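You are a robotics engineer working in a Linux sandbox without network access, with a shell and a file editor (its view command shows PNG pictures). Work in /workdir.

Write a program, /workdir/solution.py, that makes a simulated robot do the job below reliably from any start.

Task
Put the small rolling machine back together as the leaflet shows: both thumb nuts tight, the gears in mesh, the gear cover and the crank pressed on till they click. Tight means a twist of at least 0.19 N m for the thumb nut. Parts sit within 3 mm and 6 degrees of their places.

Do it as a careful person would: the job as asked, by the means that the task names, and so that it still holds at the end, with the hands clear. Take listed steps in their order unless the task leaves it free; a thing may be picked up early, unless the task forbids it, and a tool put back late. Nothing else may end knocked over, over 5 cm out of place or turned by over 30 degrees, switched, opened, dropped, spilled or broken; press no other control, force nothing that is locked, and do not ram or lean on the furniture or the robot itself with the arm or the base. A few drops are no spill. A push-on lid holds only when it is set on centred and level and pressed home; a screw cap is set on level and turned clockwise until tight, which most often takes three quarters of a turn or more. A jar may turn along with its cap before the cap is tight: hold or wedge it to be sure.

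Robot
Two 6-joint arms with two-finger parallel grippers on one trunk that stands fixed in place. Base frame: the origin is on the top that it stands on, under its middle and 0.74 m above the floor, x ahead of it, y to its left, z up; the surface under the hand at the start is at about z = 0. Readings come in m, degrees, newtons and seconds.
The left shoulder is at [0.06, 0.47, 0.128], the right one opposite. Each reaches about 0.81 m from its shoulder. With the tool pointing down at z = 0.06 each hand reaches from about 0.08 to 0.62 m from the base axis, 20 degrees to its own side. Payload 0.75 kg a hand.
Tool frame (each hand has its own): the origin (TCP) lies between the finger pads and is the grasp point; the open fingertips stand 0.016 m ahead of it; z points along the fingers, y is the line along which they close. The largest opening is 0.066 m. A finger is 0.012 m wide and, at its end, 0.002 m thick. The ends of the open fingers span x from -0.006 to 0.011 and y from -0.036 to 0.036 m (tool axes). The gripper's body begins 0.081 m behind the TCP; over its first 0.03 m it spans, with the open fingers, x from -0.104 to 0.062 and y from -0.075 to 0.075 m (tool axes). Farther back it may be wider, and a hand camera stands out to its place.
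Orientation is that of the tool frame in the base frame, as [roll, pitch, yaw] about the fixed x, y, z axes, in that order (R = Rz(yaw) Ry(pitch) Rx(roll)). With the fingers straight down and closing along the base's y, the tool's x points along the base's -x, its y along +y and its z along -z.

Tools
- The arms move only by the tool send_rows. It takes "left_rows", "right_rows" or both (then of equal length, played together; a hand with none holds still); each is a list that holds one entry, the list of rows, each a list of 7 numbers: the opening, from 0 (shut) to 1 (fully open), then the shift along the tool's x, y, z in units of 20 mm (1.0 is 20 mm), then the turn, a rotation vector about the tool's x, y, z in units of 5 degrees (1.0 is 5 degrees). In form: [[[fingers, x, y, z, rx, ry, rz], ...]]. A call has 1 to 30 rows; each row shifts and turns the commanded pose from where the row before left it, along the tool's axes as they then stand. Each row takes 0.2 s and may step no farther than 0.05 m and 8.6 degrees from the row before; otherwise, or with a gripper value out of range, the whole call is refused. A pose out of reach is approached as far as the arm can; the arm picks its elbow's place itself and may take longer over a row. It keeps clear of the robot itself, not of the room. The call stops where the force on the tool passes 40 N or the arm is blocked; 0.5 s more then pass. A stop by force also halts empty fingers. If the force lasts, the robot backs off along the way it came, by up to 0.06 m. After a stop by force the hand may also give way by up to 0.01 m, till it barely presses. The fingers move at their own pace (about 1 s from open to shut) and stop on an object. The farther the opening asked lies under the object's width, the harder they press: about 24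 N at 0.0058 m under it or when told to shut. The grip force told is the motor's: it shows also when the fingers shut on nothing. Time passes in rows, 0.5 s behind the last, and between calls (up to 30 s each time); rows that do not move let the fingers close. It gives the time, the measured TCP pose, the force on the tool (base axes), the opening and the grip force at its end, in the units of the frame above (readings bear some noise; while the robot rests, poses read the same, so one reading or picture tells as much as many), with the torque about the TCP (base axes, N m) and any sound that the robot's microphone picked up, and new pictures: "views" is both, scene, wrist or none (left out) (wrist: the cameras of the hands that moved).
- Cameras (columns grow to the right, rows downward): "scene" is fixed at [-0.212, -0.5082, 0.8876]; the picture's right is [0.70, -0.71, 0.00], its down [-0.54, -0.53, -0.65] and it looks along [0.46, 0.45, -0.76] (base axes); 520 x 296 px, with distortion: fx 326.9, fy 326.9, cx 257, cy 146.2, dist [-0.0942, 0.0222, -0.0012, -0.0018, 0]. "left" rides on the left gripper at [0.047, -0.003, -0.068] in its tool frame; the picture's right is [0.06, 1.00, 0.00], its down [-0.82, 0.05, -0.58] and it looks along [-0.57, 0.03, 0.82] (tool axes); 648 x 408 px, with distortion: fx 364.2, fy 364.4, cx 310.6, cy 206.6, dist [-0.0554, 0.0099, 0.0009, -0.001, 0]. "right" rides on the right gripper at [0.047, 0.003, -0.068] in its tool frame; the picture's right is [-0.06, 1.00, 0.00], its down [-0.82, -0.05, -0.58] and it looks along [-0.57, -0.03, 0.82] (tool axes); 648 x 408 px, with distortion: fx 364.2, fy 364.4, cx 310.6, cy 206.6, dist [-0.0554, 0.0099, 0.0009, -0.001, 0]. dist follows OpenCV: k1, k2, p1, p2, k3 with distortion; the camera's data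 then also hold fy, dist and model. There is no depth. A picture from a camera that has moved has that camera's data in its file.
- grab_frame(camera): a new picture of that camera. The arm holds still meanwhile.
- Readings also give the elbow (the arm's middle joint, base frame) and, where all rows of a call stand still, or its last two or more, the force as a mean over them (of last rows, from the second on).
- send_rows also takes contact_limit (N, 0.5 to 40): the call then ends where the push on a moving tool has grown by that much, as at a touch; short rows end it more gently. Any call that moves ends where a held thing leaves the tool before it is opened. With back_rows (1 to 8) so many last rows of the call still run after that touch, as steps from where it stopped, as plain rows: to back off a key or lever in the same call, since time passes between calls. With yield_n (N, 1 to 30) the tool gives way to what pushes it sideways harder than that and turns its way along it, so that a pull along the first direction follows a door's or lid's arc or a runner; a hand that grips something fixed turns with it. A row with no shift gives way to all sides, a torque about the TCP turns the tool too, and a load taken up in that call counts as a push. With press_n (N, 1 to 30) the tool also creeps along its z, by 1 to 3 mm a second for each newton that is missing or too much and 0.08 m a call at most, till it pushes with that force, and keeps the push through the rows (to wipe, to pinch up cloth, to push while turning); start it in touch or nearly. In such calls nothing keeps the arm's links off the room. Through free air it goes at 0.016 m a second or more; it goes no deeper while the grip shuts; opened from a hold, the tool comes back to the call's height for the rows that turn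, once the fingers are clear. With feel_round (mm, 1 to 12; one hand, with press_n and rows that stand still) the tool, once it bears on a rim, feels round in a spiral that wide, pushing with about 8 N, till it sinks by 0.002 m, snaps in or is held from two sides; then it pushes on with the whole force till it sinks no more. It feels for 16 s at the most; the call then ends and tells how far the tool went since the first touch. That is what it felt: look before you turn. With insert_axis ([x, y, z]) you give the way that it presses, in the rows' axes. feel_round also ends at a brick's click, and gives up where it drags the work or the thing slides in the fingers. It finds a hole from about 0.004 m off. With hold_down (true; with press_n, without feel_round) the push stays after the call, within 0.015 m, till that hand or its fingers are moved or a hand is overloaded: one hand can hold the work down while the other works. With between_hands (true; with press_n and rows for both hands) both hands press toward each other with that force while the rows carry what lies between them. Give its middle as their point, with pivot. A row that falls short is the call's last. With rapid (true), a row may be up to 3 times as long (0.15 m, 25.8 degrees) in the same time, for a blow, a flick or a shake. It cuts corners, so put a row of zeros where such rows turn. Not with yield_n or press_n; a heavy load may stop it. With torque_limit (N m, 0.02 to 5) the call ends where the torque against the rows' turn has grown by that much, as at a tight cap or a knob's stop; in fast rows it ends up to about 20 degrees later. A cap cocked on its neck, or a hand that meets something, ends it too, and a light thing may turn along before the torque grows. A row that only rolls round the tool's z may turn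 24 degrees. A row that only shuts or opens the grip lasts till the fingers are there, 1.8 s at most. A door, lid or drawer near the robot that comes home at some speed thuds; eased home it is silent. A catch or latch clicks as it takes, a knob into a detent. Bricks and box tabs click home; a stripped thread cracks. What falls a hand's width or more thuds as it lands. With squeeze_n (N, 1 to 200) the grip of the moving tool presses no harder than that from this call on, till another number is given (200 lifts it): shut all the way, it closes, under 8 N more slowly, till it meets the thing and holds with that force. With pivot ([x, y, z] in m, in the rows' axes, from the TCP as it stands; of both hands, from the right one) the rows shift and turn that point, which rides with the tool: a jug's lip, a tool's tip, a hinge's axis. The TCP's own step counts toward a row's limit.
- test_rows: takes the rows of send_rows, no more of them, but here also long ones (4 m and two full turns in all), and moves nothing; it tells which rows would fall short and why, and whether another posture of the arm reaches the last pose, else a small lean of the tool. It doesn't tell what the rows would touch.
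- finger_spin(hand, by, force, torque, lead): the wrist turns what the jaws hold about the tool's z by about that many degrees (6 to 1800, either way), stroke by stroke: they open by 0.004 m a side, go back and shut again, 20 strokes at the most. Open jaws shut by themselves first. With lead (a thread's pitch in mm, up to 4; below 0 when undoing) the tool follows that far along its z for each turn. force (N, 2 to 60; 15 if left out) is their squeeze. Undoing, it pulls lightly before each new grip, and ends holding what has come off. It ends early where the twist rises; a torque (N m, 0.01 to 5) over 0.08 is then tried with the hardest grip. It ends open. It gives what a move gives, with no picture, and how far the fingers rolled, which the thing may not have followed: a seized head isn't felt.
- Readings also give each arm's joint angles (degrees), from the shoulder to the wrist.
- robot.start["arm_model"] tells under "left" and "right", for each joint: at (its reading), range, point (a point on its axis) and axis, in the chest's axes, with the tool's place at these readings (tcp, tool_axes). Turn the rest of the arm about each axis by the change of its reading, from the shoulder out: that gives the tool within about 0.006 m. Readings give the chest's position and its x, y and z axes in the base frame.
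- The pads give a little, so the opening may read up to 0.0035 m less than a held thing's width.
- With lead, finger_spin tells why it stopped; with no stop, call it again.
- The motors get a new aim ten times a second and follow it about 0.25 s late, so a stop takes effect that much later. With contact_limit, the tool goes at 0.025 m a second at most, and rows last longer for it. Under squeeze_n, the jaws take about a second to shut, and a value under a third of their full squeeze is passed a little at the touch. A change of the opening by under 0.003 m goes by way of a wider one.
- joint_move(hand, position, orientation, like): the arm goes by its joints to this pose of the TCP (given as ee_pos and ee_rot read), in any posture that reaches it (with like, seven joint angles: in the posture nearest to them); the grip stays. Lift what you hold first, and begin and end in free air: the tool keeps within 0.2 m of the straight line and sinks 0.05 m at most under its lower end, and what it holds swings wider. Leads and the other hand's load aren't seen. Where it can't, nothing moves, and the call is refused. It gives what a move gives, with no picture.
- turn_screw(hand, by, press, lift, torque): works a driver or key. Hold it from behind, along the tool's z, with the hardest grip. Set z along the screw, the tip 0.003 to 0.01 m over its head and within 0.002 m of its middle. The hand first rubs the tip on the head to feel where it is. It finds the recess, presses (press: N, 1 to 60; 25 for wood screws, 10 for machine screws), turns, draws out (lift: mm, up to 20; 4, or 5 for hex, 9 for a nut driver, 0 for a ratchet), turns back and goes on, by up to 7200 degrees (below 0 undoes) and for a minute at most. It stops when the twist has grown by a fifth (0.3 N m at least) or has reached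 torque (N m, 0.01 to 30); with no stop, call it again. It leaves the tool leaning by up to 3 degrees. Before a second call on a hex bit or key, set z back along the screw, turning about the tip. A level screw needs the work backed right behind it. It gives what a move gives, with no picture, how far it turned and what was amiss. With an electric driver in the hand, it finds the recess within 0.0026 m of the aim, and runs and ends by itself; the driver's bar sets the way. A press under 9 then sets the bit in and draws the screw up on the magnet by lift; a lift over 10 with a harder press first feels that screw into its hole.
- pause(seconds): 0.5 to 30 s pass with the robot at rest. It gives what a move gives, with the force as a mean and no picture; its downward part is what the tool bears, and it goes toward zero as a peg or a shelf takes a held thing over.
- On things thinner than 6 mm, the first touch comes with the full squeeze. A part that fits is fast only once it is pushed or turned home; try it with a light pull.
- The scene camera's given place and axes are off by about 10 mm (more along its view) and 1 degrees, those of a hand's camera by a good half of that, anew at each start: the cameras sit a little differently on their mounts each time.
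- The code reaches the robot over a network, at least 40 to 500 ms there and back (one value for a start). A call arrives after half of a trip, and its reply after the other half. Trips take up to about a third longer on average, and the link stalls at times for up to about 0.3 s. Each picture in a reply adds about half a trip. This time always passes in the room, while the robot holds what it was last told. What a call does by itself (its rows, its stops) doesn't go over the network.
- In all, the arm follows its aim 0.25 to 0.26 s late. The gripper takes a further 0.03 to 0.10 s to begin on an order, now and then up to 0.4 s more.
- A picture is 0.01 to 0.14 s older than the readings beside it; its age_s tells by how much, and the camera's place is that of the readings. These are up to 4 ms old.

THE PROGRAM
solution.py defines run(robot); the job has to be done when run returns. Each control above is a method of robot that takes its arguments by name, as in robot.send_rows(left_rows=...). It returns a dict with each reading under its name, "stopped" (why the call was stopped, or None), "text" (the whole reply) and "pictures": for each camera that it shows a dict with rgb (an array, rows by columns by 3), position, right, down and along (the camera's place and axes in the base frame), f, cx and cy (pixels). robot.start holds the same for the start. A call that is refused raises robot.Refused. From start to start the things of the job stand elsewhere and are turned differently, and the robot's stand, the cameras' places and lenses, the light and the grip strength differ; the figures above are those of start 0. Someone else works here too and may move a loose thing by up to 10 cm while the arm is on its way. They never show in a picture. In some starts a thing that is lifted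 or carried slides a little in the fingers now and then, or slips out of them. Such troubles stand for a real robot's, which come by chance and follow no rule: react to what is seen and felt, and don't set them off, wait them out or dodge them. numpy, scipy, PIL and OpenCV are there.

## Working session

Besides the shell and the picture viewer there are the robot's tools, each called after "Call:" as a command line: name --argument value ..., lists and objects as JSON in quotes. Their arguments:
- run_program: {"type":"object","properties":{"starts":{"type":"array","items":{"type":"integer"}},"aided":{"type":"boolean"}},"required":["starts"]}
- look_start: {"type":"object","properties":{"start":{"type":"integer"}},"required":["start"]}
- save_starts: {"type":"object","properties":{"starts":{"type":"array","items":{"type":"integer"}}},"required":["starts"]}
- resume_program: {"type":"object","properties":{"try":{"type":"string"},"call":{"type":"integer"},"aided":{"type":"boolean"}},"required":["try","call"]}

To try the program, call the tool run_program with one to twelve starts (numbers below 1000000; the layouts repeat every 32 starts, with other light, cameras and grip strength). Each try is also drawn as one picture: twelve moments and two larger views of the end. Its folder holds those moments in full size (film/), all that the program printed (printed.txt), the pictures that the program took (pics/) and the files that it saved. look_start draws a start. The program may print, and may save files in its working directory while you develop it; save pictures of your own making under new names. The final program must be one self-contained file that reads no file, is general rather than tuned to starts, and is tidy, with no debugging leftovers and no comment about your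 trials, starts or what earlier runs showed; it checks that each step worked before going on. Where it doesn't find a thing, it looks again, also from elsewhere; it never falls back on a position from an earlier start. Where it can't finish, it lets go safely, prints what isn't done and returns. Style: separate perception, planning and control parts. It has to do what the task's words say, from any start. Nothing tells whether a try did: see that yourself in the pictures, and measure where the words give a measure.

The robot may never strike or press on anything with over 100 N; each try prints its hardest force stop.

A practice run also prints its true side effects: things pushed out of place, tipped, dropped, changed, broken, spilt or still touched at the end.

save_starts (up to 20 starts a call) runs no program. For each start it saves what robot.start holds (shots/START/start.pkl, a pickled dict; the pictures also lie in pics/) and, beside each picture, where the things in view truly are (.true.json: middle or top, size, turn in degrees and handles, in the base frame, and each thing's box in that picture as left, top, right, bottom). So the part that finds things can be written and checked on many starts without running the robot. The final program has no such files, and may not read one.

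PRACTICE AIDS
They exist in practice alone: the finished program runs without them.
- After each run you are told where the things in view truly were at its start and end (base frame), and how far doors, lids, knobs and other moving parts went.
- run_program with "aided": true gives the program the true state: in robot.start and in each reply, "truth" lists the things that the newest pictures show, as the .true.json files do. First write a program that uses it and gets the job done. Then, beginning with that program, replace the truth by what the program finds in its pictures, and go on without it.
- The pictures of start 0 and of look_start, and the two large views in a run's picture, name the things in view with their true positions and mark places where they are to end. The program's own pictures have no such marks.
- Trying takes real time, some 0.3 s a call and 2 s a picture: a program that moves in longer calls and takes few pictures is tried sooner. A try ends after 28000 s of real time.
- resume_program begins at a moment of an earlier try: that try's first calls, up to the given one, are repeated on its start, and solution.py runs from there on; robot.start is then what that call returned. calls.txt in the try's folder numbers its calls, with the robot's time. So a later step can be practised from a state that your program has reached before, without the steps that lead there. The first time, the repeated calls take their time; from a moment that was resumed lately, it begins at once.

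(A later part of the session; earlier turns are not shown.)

```bash
cd /workdir && cat src/a_base.py src/c_kit.py src/f_bench.py
```

```text
"""Put the small rolling machine together.

The file has four parts: geometry and the models of robot and kit, perception,
planning, and control with the steps of the leaflet.  Lengths are in metres,
angles in radians, and poses are 4 x 4 matrices.
"""
import copy
import itertools
import re
from dataclasses import dataclass
from functools import cached_property, lru_cache

import cv2
import numpy as np
from scipy.spatial import cKDTree
from scipy.spatial.transform import Rotation

MM = 1e-3
DEG = np.pi / 180
X, Y, Z = np.eye(3)


class Trouble(Exception):
    """A step did not work out."""


# ---------------------------------------------------------------------------
# Geometry
# ---------------------------------------------------------------------------

def rot(vector):
    return cv2.Rodrigues(np.asarray(vector, float))[0]


def rotvec(R):
    return Rotation.from_matrix(R).as_rotvec()


def pose(R=np.eye(3), p=(0, 0, 0)):
    T = np.eye(4)
    T[:3, :3] = R
    T[:3, 3] = p
    return T


def shift(x=0.0, y=0.0, z=0.0):
    return pose(p=(x, y, z))


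def upright(p, yaw=0.0):
    return pose(rot(yaw * Z), p)


def twist(x):
    return pose(rot(x[3:6]), x[:3])


def untwist(T):
    return np.r_[T[:3, 3], rotvec(T[:3, :3])]


def inv(T):
    return pose(T[:3, :3].T, -T[:3, :3].T @ T[:3, 3])


def apply(T, points):
    return np.asarray(points) @ T[:3, :3].T + T[:3, 3]


def norm(v):
    return np.linalg.norm(v, axis=-1)


def unit(v):
    return v / (norm(v)[..., None] + 1e-12)


def wrap(angle, period=2 * np.pi):
    return (angle + period / 2) % period - period / 2


def yaw_of(T):
    return np.arctan2(T[1, 0] - T[0, 1], T[0, 0] + T[1, 1])


def arc(cosine):
    return np.arccos(np.clip(cosine, -1, 1))


def lean_of(T):
    return arc(T[2, 2])


def flat(T):
    """The upright pose on the table under a pose."""
    return upright(T[:3, 3] * [1, 1, 0], yaw_of(T))


def yaw_to(v):
    return np.arctan2(v[1], v[0])


def blend(A, B, t):
    """The pose a fraction t of the way from A to B."""
    R = A[:3, :3] @ rot(t * rotvec(A[:3, :3].T @ B[:3, :3]))
    return pose(R, A[:3, 3] + t * (B[:3, 3] - A[:3, 3]))


def level_fit(model, seen):
    """The pose on the table that best carries points in x and y onto others."""
    a, b = (points @ [1, 1j] for points in (model, seen))
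    turn = np.angle(np.vdot(a - a.mean(), b - b.mean()))
    origin = b.mean() - np.exp(1j * turn) * a.mean()
    return upright((origin.real, origin.imag, 0), turn)


def sigmas(*values):
    """Three lengths in mm and three angles in degrees, as a twist."""
    return np.array(values, float) * np.repeat([MM, DEG], 3)


# ---------------------------------------------------------------------------
# The arm's kinematics
# ---------------------------------------------------------------------------

class Chain:
    """One arm: the pose that its joints read, and the pose that it truly has."""

    ELBOW = np.array([0.0594, 0.0, 0.3])
    FOREARM = 0.3
    HAND = 0.1995
    LOW = np.array([-150, -70, 24, -120, 12, -168]) * DEG
    HIGH = np.array([150, 66, 168, 120, 121, 168]) * DEG

    def __init__(self, side, shoulder):
        self.sign = 1 if side == "left" else -1
        self.shoulder = np.array(shoulder, float)
        self.offsets = np.zeros(6)
        self.sag = np.zeros(3)

    def links(self, q):
        """The tool's pose, and the axis of each joint with a point on it."""
        s = self.sign
        waist = rot(-s * q[0] * Z)
        upper = waist @ rot(q[1] * Y)
        fore = upper @ rot(q[2] * Y)
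        roll = fore @ rot(-s * q[3] * Z)
        hand = roll @ rot(q[4] * Y) @ rot(-s * q[5] * Z)
        elbow = self.shoulder + upper @ self.ELBOW
        wrist = elbow + self.FOREARM * fore[:, 2]
        axes = np.array([-s * Z, waist[:, 1], waist[:, 1], -s * fore[:, 2], roll[:, 1], -s * hand[:, 2]])
        points = np.array([self.shoulder, self.shoulder, elbow, wrist, wrist, wrist])
        return pose(hand, wrist + self.HAND * hand[:, 2]), axes, points

    def forward(self, q):
        return self.links(q)[0]

    def inverse(self, T):
        """Joints for a pose, elbow up and wrist bent down; None beyond the arm's length."""
        s = self.sign
        w = T[:3, 3] - self.HAND * T[:3, 2] - self.shoulder
        upper, far = norm(self.ELBOW), norm(w)
        if not 0.05 < far < upper + self.FOREARM:
            return None
        knee = np.arctan2(self.ELBOW[0], self.ELBOW[2])
        inner = np.arccos((upper ** 2 + far ** 2 - self.FOREARM ** 2) / (2 * upper * far))
        bend = np.arccos((far ** 2 - upper ** 2 - self.FOREARM ** 2) / (2 * upper * self.FOREARM))
        heading = np.arctan2(w[1], w[0])
        lift = np.arctan2(norm(w[:2]), w[2]) - inner - knee
        M = (rot(heading * Z) @ rot((lift + bend + knee) * Y)).T @ T[:3, :3]
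        return np.array([-s * heading, lift, bend + knee, -s * np.arctan2(M[1, 2], M[0, 2]),
                         lean_of(M), -s * np.arctan2(M[2, 1], -M[2, 0])])

    def jacobian(self, q, point=None):
        T, axes, points = self.links(q)
        point = T[:3, 3] if point is None else point
        return np.vstack([np.cross(axes, point - points).T, axes.T])

    @staticmethod
    def levers(q):
        """How far out the upper arm, the forearm and the hand point."""
        upper, fore = np.sin(q[1] + 0.2), np.sin(q[1] + q[2])
        return upper, fore, fore * np.cos(q[4]) + np.cos(q[1] + q[2]) * np.sin(q[4]) * np.cos(q[3])

    def slack(self, q, offsets=None, sag=None):
        """How far each joint truly stands from its reading."""
        slack = np.array(self.offsets if offsets is None else offsets)
        sag = self.sag if sag is None else sag
        upper, fore, hand = self.levers(q)
        slack[[1, 2, 4]] += sag * [upper + 0.6 * fore, fore - 1, hand]
        return slack

    def true_pose(self, q):
        return self.forward(q + self.slack(q))

    def joints_for(self, T):
        """The readings at which the tool truly has this pose; None if out of reach."""
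        true = self.inverse(T)
        if true is None:
            return None
        q = true - self.slack(true - self.offsets)
        return q if np.all(q > self.LOW) and np.all(q < self.HIGH) else None


# The kit, in mm.  Each part has its origin in its lowest face and z up; the
# machine's frame is that of the housing, with x toward the long roller.
DECK, ROD_TOP, PLATE_SEAT = 26, 156, 136
ROD_X, SLOT_X, ROLLER_X = 54, 32, 13
STUB, BARREL_TOP = 11, 120.5
TOOTH = 36 * DEG


def housing_shape():
    shape = Shape("end housing", 2.0).frame(66, 33, DECK, pitch=4).box(66, 33, 0, DECK)
    shape.ring(6.45, DECK, ROLLER_X, 1).ring(4.4, DECK, -ROLLER_X, 1)
    for side in (-1, 1):
        shape.frame(3.4, 10.45, DECK, side * SLOT_X, 1, 3).cylinder(3, DECK, ROD_TOP, side * ROD_X)
        shape.flank(2.95, DECK + 8, 138, side * ROD_X, 5).ring(2.5, ROD_TOP, side * ROD_X)
    return shape


def roller_shape(name, length):
    shape = Shape(name, period=0).cylinder(4, 0, length - 1.5).cylinder(12.5, STUB + 0.5, BARREL_TOP - 0.5)
    shape.ring(12.05, BARREL_TOP).ring(12.5, STUB + 0.5).flank(12.5, STUB + 3, BARREL_TOP - 2, pitch=4)
    shape.ring(2.5, length).flank(4, BARREL_TOP + 2, length - 2, pitch=2).below().flank(4, 1.5, STUB - 1)
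    return shape


def wiper_shape():
    shape = Shape("blue wiper", 1.5, np.pi, True).box(2.55, 10.05, 0, 120)
    for x, y in itertools.product((-2.55, 2.55), (-10.05, 10.05)):
        shape.line((x, y, 0), (x, y, 120), pitch=4)
    for side, z in itertools.product((-1, 1), (0, 120)):
        shape.line((2.55 * side, -10.05, z), (2.55 * side, 10.05, z))
        shape.line((-2.2, 9.9 * side, z), (2.2, 9.9 * side, z), pitch=0.45)
    return shape


def plate_shape():
    shape = Shape("side plate", 1.5, np.pi, True).box(66, 27, 0, 6).frame(66, 27, 6, pitch=3.5)
    for side in (-1, 1):
        shape.ring(7.4, 6, side * ROLLER_X).ring(3.6, 6, side * ROD_X)
    return shape


def gear_shape():
    shape = Shape("brass gear", 1.1, TOOTH, True).ring(4.38, 10, sign=1).cylinder(14.5, 0, 10)
    flank = np.array([[9.25, 2.95, 10], [9.56, 1.7, 10], [12.5, 1.53, 10], [14.9, 0.67, 10]])
    for k in range(10):
        tooth = np.vstack([flank, flank[::-1] * [1, -1, 1]]) @ rot(-k * TOOTH * Z)
        for a, b in zip(tooth, tooth[1:]):
            shape.line(a, b, pitch=0.8)
    return shape


def cover_shape():
    shape = Shape("gear cover", 1.3, np.pi).box(34, 21, 0, 26).frame(34, 21, 26, pitch=2.5)
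    underside = shape.ring(4.8, 26, ROLLER_X, 1).ring(4.8, 26, -ROLLER_X, 1).below()
    underside.frame(34, 21, 0, pitch=2.5).frame(31, 18, 0, sign=-1, pitch=2.5)
    for x, y in itertools.product((-34, 34), (-21, 21)):
        underside.line((x, y, 0), (x, y, 26), pitch=2.5)
    return shape


def crank_shape():
    shape = Shape("crank", 1.3).cylinder(8.4, 0, 18).ring(8.6, 18).flank(8.35, 2, 16)
    shape.cylinder(8.7, 4, 35, 65).ring(8.7, 34.3, 65).flank(8.85, 12, 32, 65, 2).box(32, 6.5, 0, 4, 40)
    shape.line((9, 6.55, 4), (56, 6.55, 4), pitch=2).line((9, -6.55, 4), (56, -6.55, 4), pitch=2)
    shape.below().ring(8.4, 0).line((9, 6.55, 0), (71, 6.55, 0), pitch=2).line((9, -6.55, 0), (71, -6.55, 0), pitch=2)
    return shape


HOUSING, WIPER, PLATE = housing_shape(), wiper_shape(), plate_shape()
GEAR, COVER, CRANK = gear_shape(), cover_shape(), crank_shape()
LONG_ROLLER, SHORT_ROLLER = roller_shape("long roller", 168), roller_shape("short roller", 152)
TUBE = Shape("spacer tube", 1.2, 0, True).cylinder(6.4, 0, 110).ring(6.45, 110).ring(3.64, 110, sign=1)
TUBE.ring(6.5, 0).flank(6.5, 2, 108, pitch=4)
BUSH = Shape("nylon bush", 1.3, 0).cylinder(10.4, 6.2, 14).cylinder(7, 0, 6.2).ring(10.43, 14).ring(10.43, 6.25)
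BUSH.ring(4.35, 14, sign=1).below().ring(7, 0).ring(4.35, 0, sign=-1).flank(10.4, 6.7, 13.5).flank(7, 0.5, 5.5)
NUT = Shape("thumb nut", 1.3, 0).cylinder(12.6, 7.4, 16.6).cylinder(7, 0, 7.4).ring(12.44, 17).ring(12.74, 7.4)
NUT.ring(3.54, 17, sign=1).below().ring(7, 0).ring(3.5, 0, sign=-1).flank(12.6, 8, 16).flank(7, 0.5, 6.5)

# The tall parts wait in a rack, the others on the table or on a low rest.
RACKED = [(LONG_ROLLER, (-60, 35, 9)), (SHORT_ROLLER, (0, 35, 9)), (TUBE, (60, 35, 20)),
          (WIPER, (-60, -35, 6)), (WIPER, (0, -35, 6)), (TUBE, (60, -35, 20))]
LOOSE = {HOUSING: 1, PLATE: 1, COVER: 1, CRANK: 1, GEAR: 2, BUSH: 2, NUT: 2}
PLATE_REST = 12 * MM
REST = Shape("rest").box(6, 40, 0, 11, 34).box(6, 40, 0, 11, -34)
RACK = Shape("rack").box(90, 65, 0, 20).box(3, 3, 20, 40, 60, 35).box(3, 3, 20, 40, 60, -35)
MAST = Shape("mast").cylinder(48, 0, 110).cylinder(40, 110, 450, -25)
FOOT = Shape("foot of an arm").cylinder(105, 0, 22).cylinder(65, 22, 55)
TURRET = Shape("what a hand is kept off at its own shoulder").cylinder(106, 0, 86).cylinder(50, 86, 160)
ARM_LINK = Shape("link of an arm").cylinder(55, -30, 330)
ARM_HAND = Shape("other hand").box(105, 90, -215, -60, -15).box(45, 75, -60, 25)
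LEAFLET_HEIGHT, LEAFLET_LEAN = 0.265, 0.44

# The logarithms of red to green, of blue to green, and of brightness to that of the table.
TABLE_TINT = np.array([0.14, -0.83])
TINTS = {LONG_ROLLER: (0, -0.4, -0.4), SHORT_ROLLER: (0, -0.4, -0.4), WIPER: (-0.8, 0.5, -1.1), TUBE: (-0.2, -0.3, -2),
         PLATE: (-0.2, -0.1, 0.55), BUSH: (-0.15, -0.2, 0.7), NUT: (-0.15, -0.15, 0.35), GEAR: (0.25, -1.9, -0.6),
         COVER: (-2.1, 0, -0.3), CRANK: (-0.7, -0.1, -0.2)}

# The turns from upright in which a fallen part can come to rest, by how many grips it takes to undo them.
FALLS = {LONG_ROLLER: [90 * Y], SHORT_ROLLER: [90 * Y], TUBE: [90 * Y], WIPER: [90 * Y, 90 * X], GEAR: [90 * Y],
         BUSH: [61 * Y, 90 * Y, 180 * Y], NUT: [53 * Y, 90 * Y, 180 * Y], COVER: [90 * Y, 180 * Y, 90 * X],
         CRANK: [90 * X, -90 * X]}


def laid(shape, R):
    """The pose of a shape that is turned like this and lies on the table, with its middle over the origin."""
    return pose(R, np.r_[-(R @ shape.bounds.mean(0))[:2], -(shape.corners @ R[2]).min()])


def resting(shape):
    """The ways in which a thing may rest on the table, upright first."""
    return [laid(shape, rot(turn * DEG)) for turn in [0 * Z] + FALLS.get(shape, [])]


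def laid_out(shape):
    """How a loose part rests at the start."""
    return shift(z=PLATE_REST * (shape is PLATE))


def nearest_rest(thing):
    """(angle, index, pose): the way of resting that a thing is nearest to, and the like-looking pose that matches it."""
    T = thing.pose
    if thing.shape.period == 0:
        T = T @ upright((0, 0, 0), yaw_to(-T[2]))
    return min(((arc((T @ turn)[2, :3] @ rest[2, :3]), index, T @ turn) for turn in thing.shape.symmetries
                for index, rest in enumerate(resting(thing.shape))), key=lambda option: round(option[0], 6))


def settled(thing, tolerance=4 * DEG):
    """A measured thing, put level and on the table if it nearly is."""
    angle, index, T = nearest_rest(thing)
    if angle < tolerance:
        up = T[:3, :3] @ resting(thing.shape)[index][2, :3]
        T = pose(p=thing.middle) @ pose(rot(angle * unit(np.cross(up, Z)))) @ pose(p=-thing.middle) @ T
    lowest = Thing(thing.shape, T).heights[0]
    return Thing(thing.shape, shift(z=-lowest * (lowest < 3.5 * MM)) @ T)


def is_tall(shape):
    return shape.bounds[1, 2] > 0.1


@dataclass(frozen=True, eq=False)
class Pinch:
    """A place on a part's axis at which the fingers can hold it; lengths in mm."""
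    width: float             # between the fingers
    middle: float            # height of what they hold
    tips: float              # the fingertips stay above this height on a part that is set down upright
    turns: tuple = (0 * Z,)  # in degrees, from a tool that closes along the part's y
    pads: tuple = (1,)       # places across the pads, along the tool's x


PINCHES = {
    LONG_ROLLER: [Pinch(25, 104, 97)], SHORT_ROLLER: [Pinch(25, 104, 97)], TUBE: [Pinch(12, 93, 86)],
    WIPER: [Pinch(20, 103, 96, pads=(4, 0)), Pinch(5, 103, 96, (90 * Z,))], PLATE: [Pinch(54, 2, -5)],
    BUSH: [Pinch(20, 10, 7.7)], NUT: [Pinch(24, 12, 8.5)], GEAR: [Pinch(28.5, 5, 2.3)],
    COVER: [Pinch(42, 13, 9), Pinch(26, 13, 9, (90 * X, -90 * X))],
    CRANK: [Pinch(16.8, 9, 4, (0 * Z, 180 * Z)), Pinch(16.8, 15, 5.5, (90 * Z, -90 * Z))],
}


@dataclass(eq=False)
class Berth:
    """A pose of a part, which it enters and leaves straight up and down over so much height."""
    pose: np.ndarray
    rise: float = 30 * MM
    falls: tuple = (0,)      # heights from which the part may be left to slide into it


@dataclass(frozen=True)
class Step:
    """Where a part goes in the machine; the heights are those of its foot, in mm."""
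    shape: Shape
    x: float
    gates: tuple             # where it has to find its way onto or into something
    seat: float              # where it ends

    @property
    def rest(self):
        """Where it comes to rest when it is set on; a nut then stands on its thread."""
        return self.seat + THREAD * (self.shape is NUT)

    @property
    def clicks(self):
        return self.shape in (COVER, CRANK)

    def place(self, yaw=0.0):
        """The part's pose in the machine when it has been set on."""
        return upright((self.x * MM, 0, self.rest * MM), yaw)

    def berth(self, machine, yaw):
        """A tube may be left to slide down the rest of its rod."""
        return Berth(machine.pose @ self.place(yaw), self.rise, (0, 0.03, 0.06) if self.shape is TUBE else (0,))

    @property
    def rise(self):
        """From there up to where it is free of the machine, in m."""
        return (max(self.gates[0], LONG_TOP * (self.shape is COVER)) + 8 - self.rest) * MM


LONG_TOP, SHORT_TOP, ROD_LEDGE, PLATE_TOP, GEAR_TOP, THREAD = 183, 167, 140, 142, 160, 7
STEPS = [
    Step(LONG_ROLLER, ROLLER_X, (DECK,), DECK - STUB), Step(SHORT_ROLLER, -ROLLER_X, (DECK,), DECK - STUB),
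    Step(WIPER, SLOT_X, (DECK,), 14), Step(WIPER, -SLOT_X, (DECK,), 14),
    Step(TUBE, ROD_X, (ROD_TOP, ROD_LEDGE), DECK), Step(TUBE, -ROD_X, (ROD_TOP, ROD_LEDGE), DECK),
    Step(PLATE, 0, (LONG_TOP, SHORT_TOP, ROD_TOP, ROD_LEDGE), PLATE_SEAT),
    Step(BUSH, ROLLER_X, (LONG_TOP, PLATE_TOP), PLATE_SEAT), Step(BUSH, -ROLLER_X, (SHORT_TOP, PLATE_TOP), PLATE_SEAT),
    Step(NUT, ROD_X, (ROD_TOP,), PLATE_TOP), Step(NUT, -ROD_X, (ROD_TOP,), PLATE_TOP),
    Step(GEAR, ROLLER_X, (LONG_TOP,), 150), Step(GEAR, -ROLLER_X, (SHORT_TOP, GEAR_TOP), 150),
    Step(COVER, 0, (GEAR_TOP,), PLATE_TOP), Step(CRANK, ROLLER_X, (LONG_TOP,), 168),
]


@lru_cache(None)
def machine_shape(done, without=None):
    """The machine after so many steps, if need be without the part of one of them."""
    shape = Shape("machine").join(HOUSING, 0, 0, done < 7)
    for step in STEPS[:done]:
        if step is not without:
            shape.join(step.shape, step.x, step.seat, done >= 7 and step.shape not in (GEAR, WIPER, TUBE))
    for side in (-1, 1):
        shape.flank(2.9, 143, ROD_TOP - 1, side * ROD_X, 2)
        if done >= 7:
            shape.ring(2.5, ROD_TOP, side * ROD_X)
    return shape


class Bench:
    """What is known of the table and the things on it."""

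    FOG = 0.185

    def __init__(self, shoulders):
        self.fixtures = [Thing(MAST, np.eye(4))] + [Thing(FOOT, shift(x, y)) for x, y, _ in shoulders]
        self.parts, self.machine, self.rack = [], None, None
        self.table = TableMap()
        self.floor = self.FOG
        self.read_map()

    def read_map(self):
        self.table.clear(self.things())
        self.wall, self.clutter = self.table.wall(), self.table.obstacles()

    def things(self, *skip):
        return [thing for thing in self.fixtures + self.parts + [self.machine, self.rack] if thing and thing not in skip]

    def near(self, thing):
        """The things that may hide this one."""
        return [other for other in self.things(thing) if other.distance(thing.middle) < 0.15]

    def points(self, *skip):
        return np.vstack([self.clutter] + [thing.skin for thing in self.things(*skip)])
```

```bash
cd /workdir && cat src/i_arm.py src/j_crew.py
```

```text
# ---------------------------------------------------------------------------
# Control: one arm
# ---------------------------------------------------------------------------

FULL_OPENING = 0.066


class Dropped(Trouble):
    """A part has left the fingers."""

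    def __init__(self, part):
        super().__init__("the %s slipped out of the fingers" % part.shape.name)
        self.part = part


class Arm:
    """Moves an arm by its joints, allowing for their friction, and takes its pictures."""

    PLAY = np.array([0.35, 0.48, 0.41, 0.16, 0.12, 0.33]) * DEG
    STILL = np.array([0.1, 0.1, 0.13, 0.1, 0.1, 0.15]) * DEG

    def __init__(self, robot, side):
        self.robot, self.side = robot, side
        shoulder = np.add(robot.start["chest position"], robot.start["arm_model"][side]["point"][1])
        self.chain = Chain(side, shoulder)
        self.read(robot.start)
        self.mount = inv(self.chain.forward(self.q)) @ Picture(robot.start["pictures"][side]).pose
        self.aim, self.aim_known, self.drift, self.grip = self.q, False, np.zeros(6), 1.0
        self.load, self.pinch, self.last_picture, self.latched = None, None, None, False

    def read(self, reply):
        self.reply = reply
        R = Rotation.from_euler("xyz", reply[self.side + "_ee_rot"], degrees=True).as_matrix()
        rough = np.delete(reply[self.side + "_joint angles"], 2) * DEG
        q = self.chain.inverse(pose(R, reply[self.side + "_ee_pos"]))
        self.q = q if q is not None and np.abs(q - rough).max() < DEG else rough
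        self.opening = reply[self.side + "_opening"]
        self.force = np.array(reply[self.side + "_contact_force"])
        self.torque = np.array(reply[self.side + "_wrist_torque"])

    @property
    def tool(self):
        return self.chain.true_pose(self.q)

    @property
    def held(self):
        """The load where it is now."""
        return Thing(self.load.shape, self.tool @ self.load.pose)

    def bias(self, q):
        """How far a joint's aim must lie from it to bear the arm's weight."""
        upper, _, hand = self.chain.levers(q)
        prior = [0, -0.68 - 0.5 * upper - 0.4 * hand, -0.47 - 0.7 * upper + 0.6 * hand, 0, 0.2 * upper - hand, 0]
        return np.array(prior) * DEG + self.drift

    def take_aim(self, aim):
        """Give the arm an aim outright, so that the rows go on from a known one; tells whether it took it."""
        T = self.chain.forward(aim)
        angles = Rotation.from_matrix(T[:3, :3]).as_euler("xyz", degrees=True)
        try:
            self.read(self.robot.joint_move(hand=self.side, position=T[:3, 3].tolist(), orientation=angles.tolist(),
                                            like=list(self.reply[self.side + "_joint angles"])))
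        except self.robot.Refused:
            return False
        self.aim, self.aim_known, self.drift = aim, True, np.zeros(6)
        return True

    def draw_in(self):
        """Take a first aim, a little up and with the elbow well bent."""
        here = self.chain.forward(self.q)
        for back in (0.0, 0.03, 0.06, 0.09, 0.12):
            inward = unit((self.chain.shoulder - here[:3, 3]) * [1, 1, 0])
            aim = self.chain.inverse(pose(p=0.025 * Z + back * inward) @ here)
            if aim is not None and aim[2] > 45 * DEG and self.take_aim(aim):
                return

    def rows_along(self, aims, pace):
        rows, last = [], self.aim
        for q in aims:
            n = 1
            while True:
                poses = [self.chain.forward(last + (q - last) * i / n) for i in range(n + 1)]
                steps = np.array([untwist(inv(A) @ B) for A, B in zip(poses, poses[1:])])
                excess = max(norm(steps[:, :3]).max() / pace, norm(steps[:, 3:]).max() / (8.3 * DEG))
                if excess <= 1:
                    break
                n = max(n + 1, int(n * excess))
            for i, step in enumerate(steps):
                row = np.r_[self.grip, step[:3] / 0.02, step[3:] / (5 * DEG)]
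                rows.append((row.tolist(), last + (q - last) * (i + 1) / n))
            last = q
        return rows

    def send(self, aims, pace=0.04, **options):
        """Send the joints through these aims; tells why the arm stopped, if it did."""
        rows = self.rows_along(aims, pace)
        for first in range(0, len(rows), 30):
            batch = rows[first:first + 30]
            self.read(self.robot.send_rows(**{self.side + "_rows": [[row for row, _ in batch]]}, **options))
            stopped = self.reply["stopped"] or ("out of reach" if "out of reach" in self.reply["text"] else None)
            self.aim, self.aim_known = (self.q, False) if stopped else (batch[-1][1], self.aim_known)
            for sound in re.findall(r"\b(?:snap|click|pop)\b", self.reply["text"]):
                self.latched = sound != "pop"
            if self.load and self.opening < 0.4 * self.pinch.width * MM:
                part, self.load = self.held, None
                raise Dropped(part)
            if stopped:
                return stopped
        return None

    def follow(self, path, free=True, **options):
        """Go through joint readings, with the aim ahead of each joint by its friction."""
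        aims, last, sense = [], self.q, np.zeros(6)
        for q in path:
            moves = np.abs(q - last) > self.STILL
            sense = np.where(moves, np.sign(q - last), sense)
            aims.append(q + self.bias(q) + sense * self.PLAY)
            last = np.where(moves, q, last)
        stopped = self.send(aims + aims[-1:], **options)
        if free and not stopped:
            lead = self.aim - self.q - self.bias(self.q)
            expected = np.where(sense != 0, sense * self.PLAY, np.clip(lead, -self.PLAY, self.PLAY))
            self.drift = np.clip(self.drift + 0.55 * (lead - expected), -2.5 * DEG, 2.5 * DEG)
        return stopped

    def joints_for(self, T):
        q = self.chain.joints_for(T)
        if q is None:
            raise Trouble("a pose is out of reach")
        return q

    def move(self, T, pace=0.012, **options):
        """Move the tool straight to a pose."""
        A = self.tool
        n = int(max(norm(T[:3, 3] - A[:3, 3]) / (0.8 * pace), norm(untwist(inv(A) @ T)[3:]) / (6 * DEG))) + 1
        return self.follow([self.joints_for(blend(A, T, (i + 1) / n)) for i in range(n)], **options)

    def settle(self, T, across=0.9 * MM, up=1.0 * MM, turn=0.6 * DEG, point=(0, 0, 0), tries=6, free=True):
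        """Repeat a move until a point of the tool is near enough; the demand eases with each try."""
        for n in range(tries):
            miss, ease = apply(T, point) - apply(self.tool, point), 1 + 0.12 * n
            if norm(miss[:2]) < across * ease and abs(miss[2]) < up * ease \
                    and norm(untwist(inv(T) @ self.tool)[3:]) < turn * ease:
                break
            self.follow([self.joints_for(T)], free)

    def set_fingers(self, opening, **options):
        self.grip = float(np.clip(opening / FULL_OPENING, 0, 1))
        self.send([self.aim] * 2, **options)

    def let_go(self):
        """Open the fingers a little; gives the load as it was left."""
        part, self.load = self.held, None
        self.set_fingers(self.opening + RELEASE)
        return part

    def see_load(self, picture, others=(), fresh=False):
        """Find how the load sits in the fingers now."""
        shape, place = self.load.shape, self.load.pose
        axis = place[:3, 2 if abs(place[1, 2]) < 0.7 else 0]
        closing = unit(Y - axis[1] * axis)
        pinch = inv(place) @ pose(np.c_[np.cross(closing, axis), closing, axis], PAD)
        turn = 3 if shape in (GEAR, CRANK) else 0.5
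        if shape is WIPER:
            picture.uncover(apply(self.held.pose, shape.corners[shape.corners[:, 2] > 0]))
        tight = (1, 0.3, 1, 0.4, 0.7, turn) if fresh else (0.4, 0.1, 0.5, 0.1, 0.2, turn / 3)
        fit = track(picture, shape, self.tool @ place, spread_about(pinch, *tight),
                    spread_about(pinch, 2, 0.3, 3, 0.4, 3, turn), others)
        if fit.support > 0.45:
            self.load.pose = inv(self.tool) @ fit.pose
        return fit.support > 0.45

    def picture(self):
        self.send([self.aim], views="wrist")
        picture = self.last_picture = Picture(self.reply["pictures"][self.side])
        picture.pose, picture.joints = self.tool @ self.mount, self.q
        picture.mask_fingers(self.mount, self.opening)
        return picture

    def preview(self, q):
        """The last picture's frame, moved to where the camera stands at these joints."""
        picture = copy.copy(self.last_picture)
        picture.pose = self.chain.true_pose(q) @ self.mount
        return picture


# ---------------------------------------------------------------------------
# Control: both arms at the bench, moving about and looking
# ---------------------------------------------------------------------------

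class Crew:
    """The two arms, of which one works at a time while the other stands aside."""

    def __init__(self, robot):
        self.left, self.right = self.arms = Arm(robot, "left"), Arm(robot, "right")
        self.bench = Bench([arm.chain.shoulder for arm in self.arms])
        self.active = None

    def other(self, arm):
        return self.right if arm is self.left else self.left

    def nearest(self, point):
        """The arm with an empty hand that is nearest to a point."""
        return min(self.arms, key=lambda arm: norm(arm.chain.shoulder - point) + 9 * bool(arm.load))

    @staticmethod
    def parked(arm):
        return arm.joints_for(tool_frame([0.32, 0.43 * arm.chain.sign, 0.28], -0.15 * arm.chain.sign))

    def space(self, arm, *skip, hand=None):
        """The room that an arm has once the other one stands aside: as it is, or with this bare hand."""
        other = self.other(arm)
        aside = arm_points(other.chain, self.parked(other) if self.active is other else other.q)
        return Space(arm.chain, np.vstack([self.bench.points(*skip), aside]), self.bench.wall, self.bench.floor,
                     hand or hand_shape(round(arm.opening / MM)), None if hand else arm.load)

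    def go(self, arm, q):
        if self.active is self.other(arm):
            self.park(self.active)
        self.active = arm
        for _ in range(3):
            space = self.space(arm)
            route = space.route(arm.q, q, 14 * MM) or space.route(arm.q, q, 5 * MM)
            if route is None:
                raise Trouble("there is no free way for the %s arm" % arm.side)
            stopped = arm.follow(route)
            if not stopped:
                if not arm.aim_known and not arm.load and space.gap(q) > 15 * MM:
                    before = arm.q  #dev
                    arm.take_aim(q + arm.bias(q) - arm.drift)
                    say("retook aim", (before - q) / DEG, (arm.q - q) / DEG)  #dev
                return
            say("go stopped", stopped)  #dev
            arm.move(shift(z=0.02) @ arm.tool)
        raise Trouble("the %s arm is held up: %s" % (arm.side, stopped))

    def park(self, arm):
        self.go(arm, self.parked(arm))
        self.active = None

    def look(self, arm, target, distance, bearing=0.0, slant=0.3, screens=()):
        """A picture of a target; None if the arm has no view of it."""
        q = plan_view(self.space(arm), screens, arm.mount, target, distance, bearing, slant)
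        if q is None:
            return None
        self.go(arm, q)
        return arm.picture()

    def sweep(self, coverage, take_in, enough, most):
        """Take the views of a coverage in turn until enough has been seen, or so many were taken."""
        while most and coverage.views:
            gain, arm, q = coverage.next_view(self.active)
            if enough(gain):
                return
            if self.space(arm).gap(q) > 18 * MM:
                self.go(arm, q)
                picture = arm.picture()
                take_in(picture)
                coverage.add(picture, self.bench.things())
                say("sweep", arm.side, "%.3f" % gain)  #dev
                most -= 1

    def examine(self, hunch, known):
        """(support, thing) from close looks at what may be a lost thing."""
        arm, distance, pictures = self.nearest(hunch.middle), 0.16 + 0.9 * hunch.shape.size, []
        screens = [thing for thing in known if thing.distance(hunch.middle) < 0.15]
        for bearing, slant in ((0, 0.15), (1.3, 0.6), (-1.3, 0.6), (np.pi, 0.5), (0, 0.6)):
            if len(pictures) < 3:
                picture = self.look(arm, hunch.middle, distance, bearing, slant, screens) \
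                    or self.look(self.other(arm), hunch.middle, distance, bearing, slant, screens)
                pictures += [picture] if picture else []
        support, T = identify(pictures, hunch, known)
        say("EXAMINED", hunch.shape.name, len(pictures), "%.2f" % support, six(hunch.pose), six(T))  #dev
        return support, settled(Thing(hunch.shape, T))

    def look_for(self, shape, near, known, pictures=(), most=40):
        """Search the table for a thing, first round a likely place; the longer that takes, the less is asked."""
        cells, leads, examined = table_cells(), [], []

        def take_in(picture):
            leads.extend((fit.support, Thing(shape, fit.pose)) for fit in hunches(picture, shape, known))

        for picture in pictures:
            take_in(picture)
        for arm in self.arms:
            if not arm.load:
                arm.set_fingers(FULL_OPENING)
            arm.picture()
        coverage = Coverage(cells, np.exp(-norm((cells - near)[:, :2]) / 0.09), self.arms)
        for n in range(most):
            support, hunch = max(leads, key=lambda lead: lead[0], default=(0, None))
            if support > max(0.7 - 0.04 * n, 0.4) and len(examined) <= 1 + n // 2:
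                examined.append(self.examine(hunch, known))
                leads[:] = [lead for lead in leads if norm(lead[1].middle - hunch.middle) > 0.025]
            else:
                self.sweep(coverage, take_in, lambda _: False, 1)
            support, thing = max(examined, key=lambda result: result[0], default=(0, None))
            if support > max(0.71 - 0.012 * n, 0.52):
                return thing
        raise Trouble("the %s is lost" % shape.name)

    def find_machine(self):
        """The machine is not where it was: search for it from a safe height."""
        bench, machine = self.bench, self.bench.machine
        bench.floor = bench.FOG
        found = self.look_for(machine.shape, machine.middle, bench.things(machine))
        machine.pose, bench.floor = flat(found.pose), 0.0
        say("FOUND machine", six(machine.pose))  #dev


def table_cells():
    """Points all over the part of the table that the arms can work on."""
    cells = sheet_of(np.arange(-0.08, 0.56, 0.015), np.arange(-0.42, 0.7, 0.015)).reshape(-1, 3)
    return cells[norm(np.abs(cells) - [0.06, 0.47, 0]) > 0.11]


class Survey:
    """The first look round: calibrates both arms, finds the parts and maps the table."""

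    VIEWS = (0.3, 0, 0.2), (0.3, 1.4, 0.5), (0.3, -1.4, 0.5), (0.3, 3.1, 0.4), (0.3, 0, 0.55), (0.27, 0, 0)

    def __init__(self, crew):
        self.crew, self.bench = crew, crew.bench
        self.pictures = {arm: [] for arm in crew.arms}

    def run(self):
        crew = self.crew
        for arm in (crew.right, crew.left):
            arm.draw_in()
        crew.park(crew.right)
        for arm in crew.arms:
            self.find_mount(arm)
        self.calibrate(crew.left, HOUSING, np.array([0.24, 0.12, 0]))
        plate = self.find_landmark(crew.left, PLATE, np.array([0.34, -0.04, 0]), rough=False)
        self.align(plate, self.calibrate(crew.right, PLATE, plate[:3, 3]))
        self.take_stock()

    @staticmethod
    def find_mount(arm):
        shots = []
        for opening in (0.03, 0.008, FULL_OPENING):
            arm.set_fingers(opening)
            arm.picture()
            shots.append((Picture(arm.reply["pictures"][arm.side]), arm.opening))
        arm.mount = fit_mount(shots, arm.mount)

    def find_landmark(self, arm, shape, near, rough):
        """The pose of a large thing, looked for round a likely place."""
        cells, found = table_cells(), []

        def spread_of(thing):
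            return rest_spread(shape, thing.pose, *((4, 10, 3) if rough else (2.5,)))

        def take_in(picture):
            found.extend(sightings(Overhead(picture), shape, laid_out(shape), spread_of, least=0.75))

        self.crew.sweep(Coverage(cells, np.exp(-norm(cells - near) / 0.06), [arm]), take_in, lambda _: found, 12)
        if not found:
            raise Trouble("the %s was not found" % shape.name)
        return flat(found[0].pose) @ laid_out(shape)

    def calibrate(self, arm, shape, near):
        """Learn an arm's errors from views all round one thing; gives that thing's pose."""
        mount = arm.mount
        for attempt in range(3):
            arm.mount, arm.chain.offsets, arm.chain.sag = mount, np.zeros(6), np.zeros(3)
            calibration = Calibration(arm.chain, mount, self.find_landmark(arm, shape, near, rough=True))
            pictures = []
            for distance, bearing, slant in self.VIEWS:
                landmark = Thing(shape, calibration.landmark())
                picture = self.crew.look(arm, landmark.middle * [1, 1, 0.6], distance + 0.03 * (shape is PLATE),
                                         bearing + 0.6 * attempt, slant)
                if picture and calibration.take_in(picture, shape):
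                    arm.mount = calibration.mount()
                    pictures.append(picture)
            if calibration.agreeing >= 5 - (attempt > 0):
                self.pictures[arm] = pictures
                say("calibrated", arm.side, len(pictures), calibration.x[:9] / DEG, np.round(calibration.misses, 0))  #dev
                return calibration.landmark()
        raise Trouble("the %s arm could not be calibrated" % arm.side)

    def align(self, by_left, by_right):
        """Correct both waists so that the arms agree on where one thing lies."""
        left, right = (np.cross(Z, T[:3, 3] - arm.chain.shoulder)[:2] for arm, T in zip(self.crew.arms, (by_left, by_right)))
        turns = np.linalg.solve(np.c_[left, -right], (by_right - by_left)[:2, 3])
        say("align", turns / DEG, "yaw left", wrap(yaw_of(by_left) + turns[0] - yaw_of(by_right) - turns[1], np.pi) / DEG)  #dev
        if np.abs(turns).max() < 4.5 * DEG:
            for arm, turn in zip(self.crew.arms, turns):
                arm.chain.offsets = arm.chain.offsets - arm.chain.sign * turn * np.eye(6)[0]

    def take_stock(self):
        crew, bench = self.crew, self.bench
        search, pictures = Search(), []
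        cells = table_cells()
        cells = np.vstack([cells, cells[(cells[:, 1] > 0.1) & (cells[:, 1] < 0.58) & (cells[:, 0] > 0.05)][::2] + 0.08 * Z])
        coverage = Coverage(cells, np.ones(len(cells)), crew.arms)

        def take_in(picture):
            search.add(picture)
            pictures.append(picture)

        for arm, earlier in self.pictures.items():
            for picture in earlier:
                picture.pose = arm.chain.true_pose(picture.joints) @ arm.mount
                take_in(picture)
                coverage.add(picture, bench.things())
        crew.sweep(coverage, take_in, lambda gain: gain < 0.02 and not search.missing(), 24)
        found = search.found()
        if HOUSING in search.missing():
            raise Trouble("the housing was not found")
        bench.machine = next(thing for thing in found if thing.shape is HOUSING)
        bench.parts = [thing for thing in found if thing.shape is not HOUSING]
        bench.fixtures += [Thing(REST, shift(z=-PLATE_REST) @ part.pose) for part in found if part.shape is PLATE]
        for _ in range(4):
            if find_rack(crew, pictures, RACKED):
                break
            crew.sweep(coverage, take_in, lambda _: False, 3)
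        else:
            raise Trouble("the rack was not found")
        for picture in pictures:
            bench.table.add(picture, bench.things())
        bench.read_map()
        bench.floor = 0.0


def find_rack(crew, pictures, racked):
    """Find the rack by the parts in it and enter both; tells whether that worked."""
    bench = crew.bench
    for guess in rack_guesses(pictures, racked):
        things = [Thing(shape, guess @ pose(p=np.array(place) * MM)) for shape, place in racked]
        picture = crew.look(crew.left, apply(guess, 0.08 * Z), 0.32, slant=0.35)
        pictures += [picture] if picture else []
        seen = []
        for thing, (_, place) in zip(things, racked):
            others = [other for other in things if other is not thing] + [Thing(RACK, guess)]
            views = sorted(pictures, key=lambda view: -view.shows(thing.skin).mean())[:3]
            fit = max((locate(view, thing.shape, thing.pose, rest_spread(thing.shape, thing.pose, 5, 1), others)
                       for view in views), key=lambda fit: fit.support * min(fit.count, 80))
            if fit.support > 0.6:
                thing.pose = upright([*fit.pose[:2, 3], thing.pose[2, 3]], yaw_of(guess))
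                seen.append((np.array(place[:2]) * MM, fit.pose[:2, 3]))
        say("rack", six(guess), len(seen))  #dev
        if len(seen) >= max(len(racked) - 1, 1):
            bench.rack = Thing(RACK, level_fit(*map(np.array, zip(*seen))) if len(seen) > 2 else guess)
            for thing in things:
                thing.pose = upright(thing.pose[:3, 3], yaw_of(bench.rack.pose))
            bench.parts += things
            return True
    return False
```

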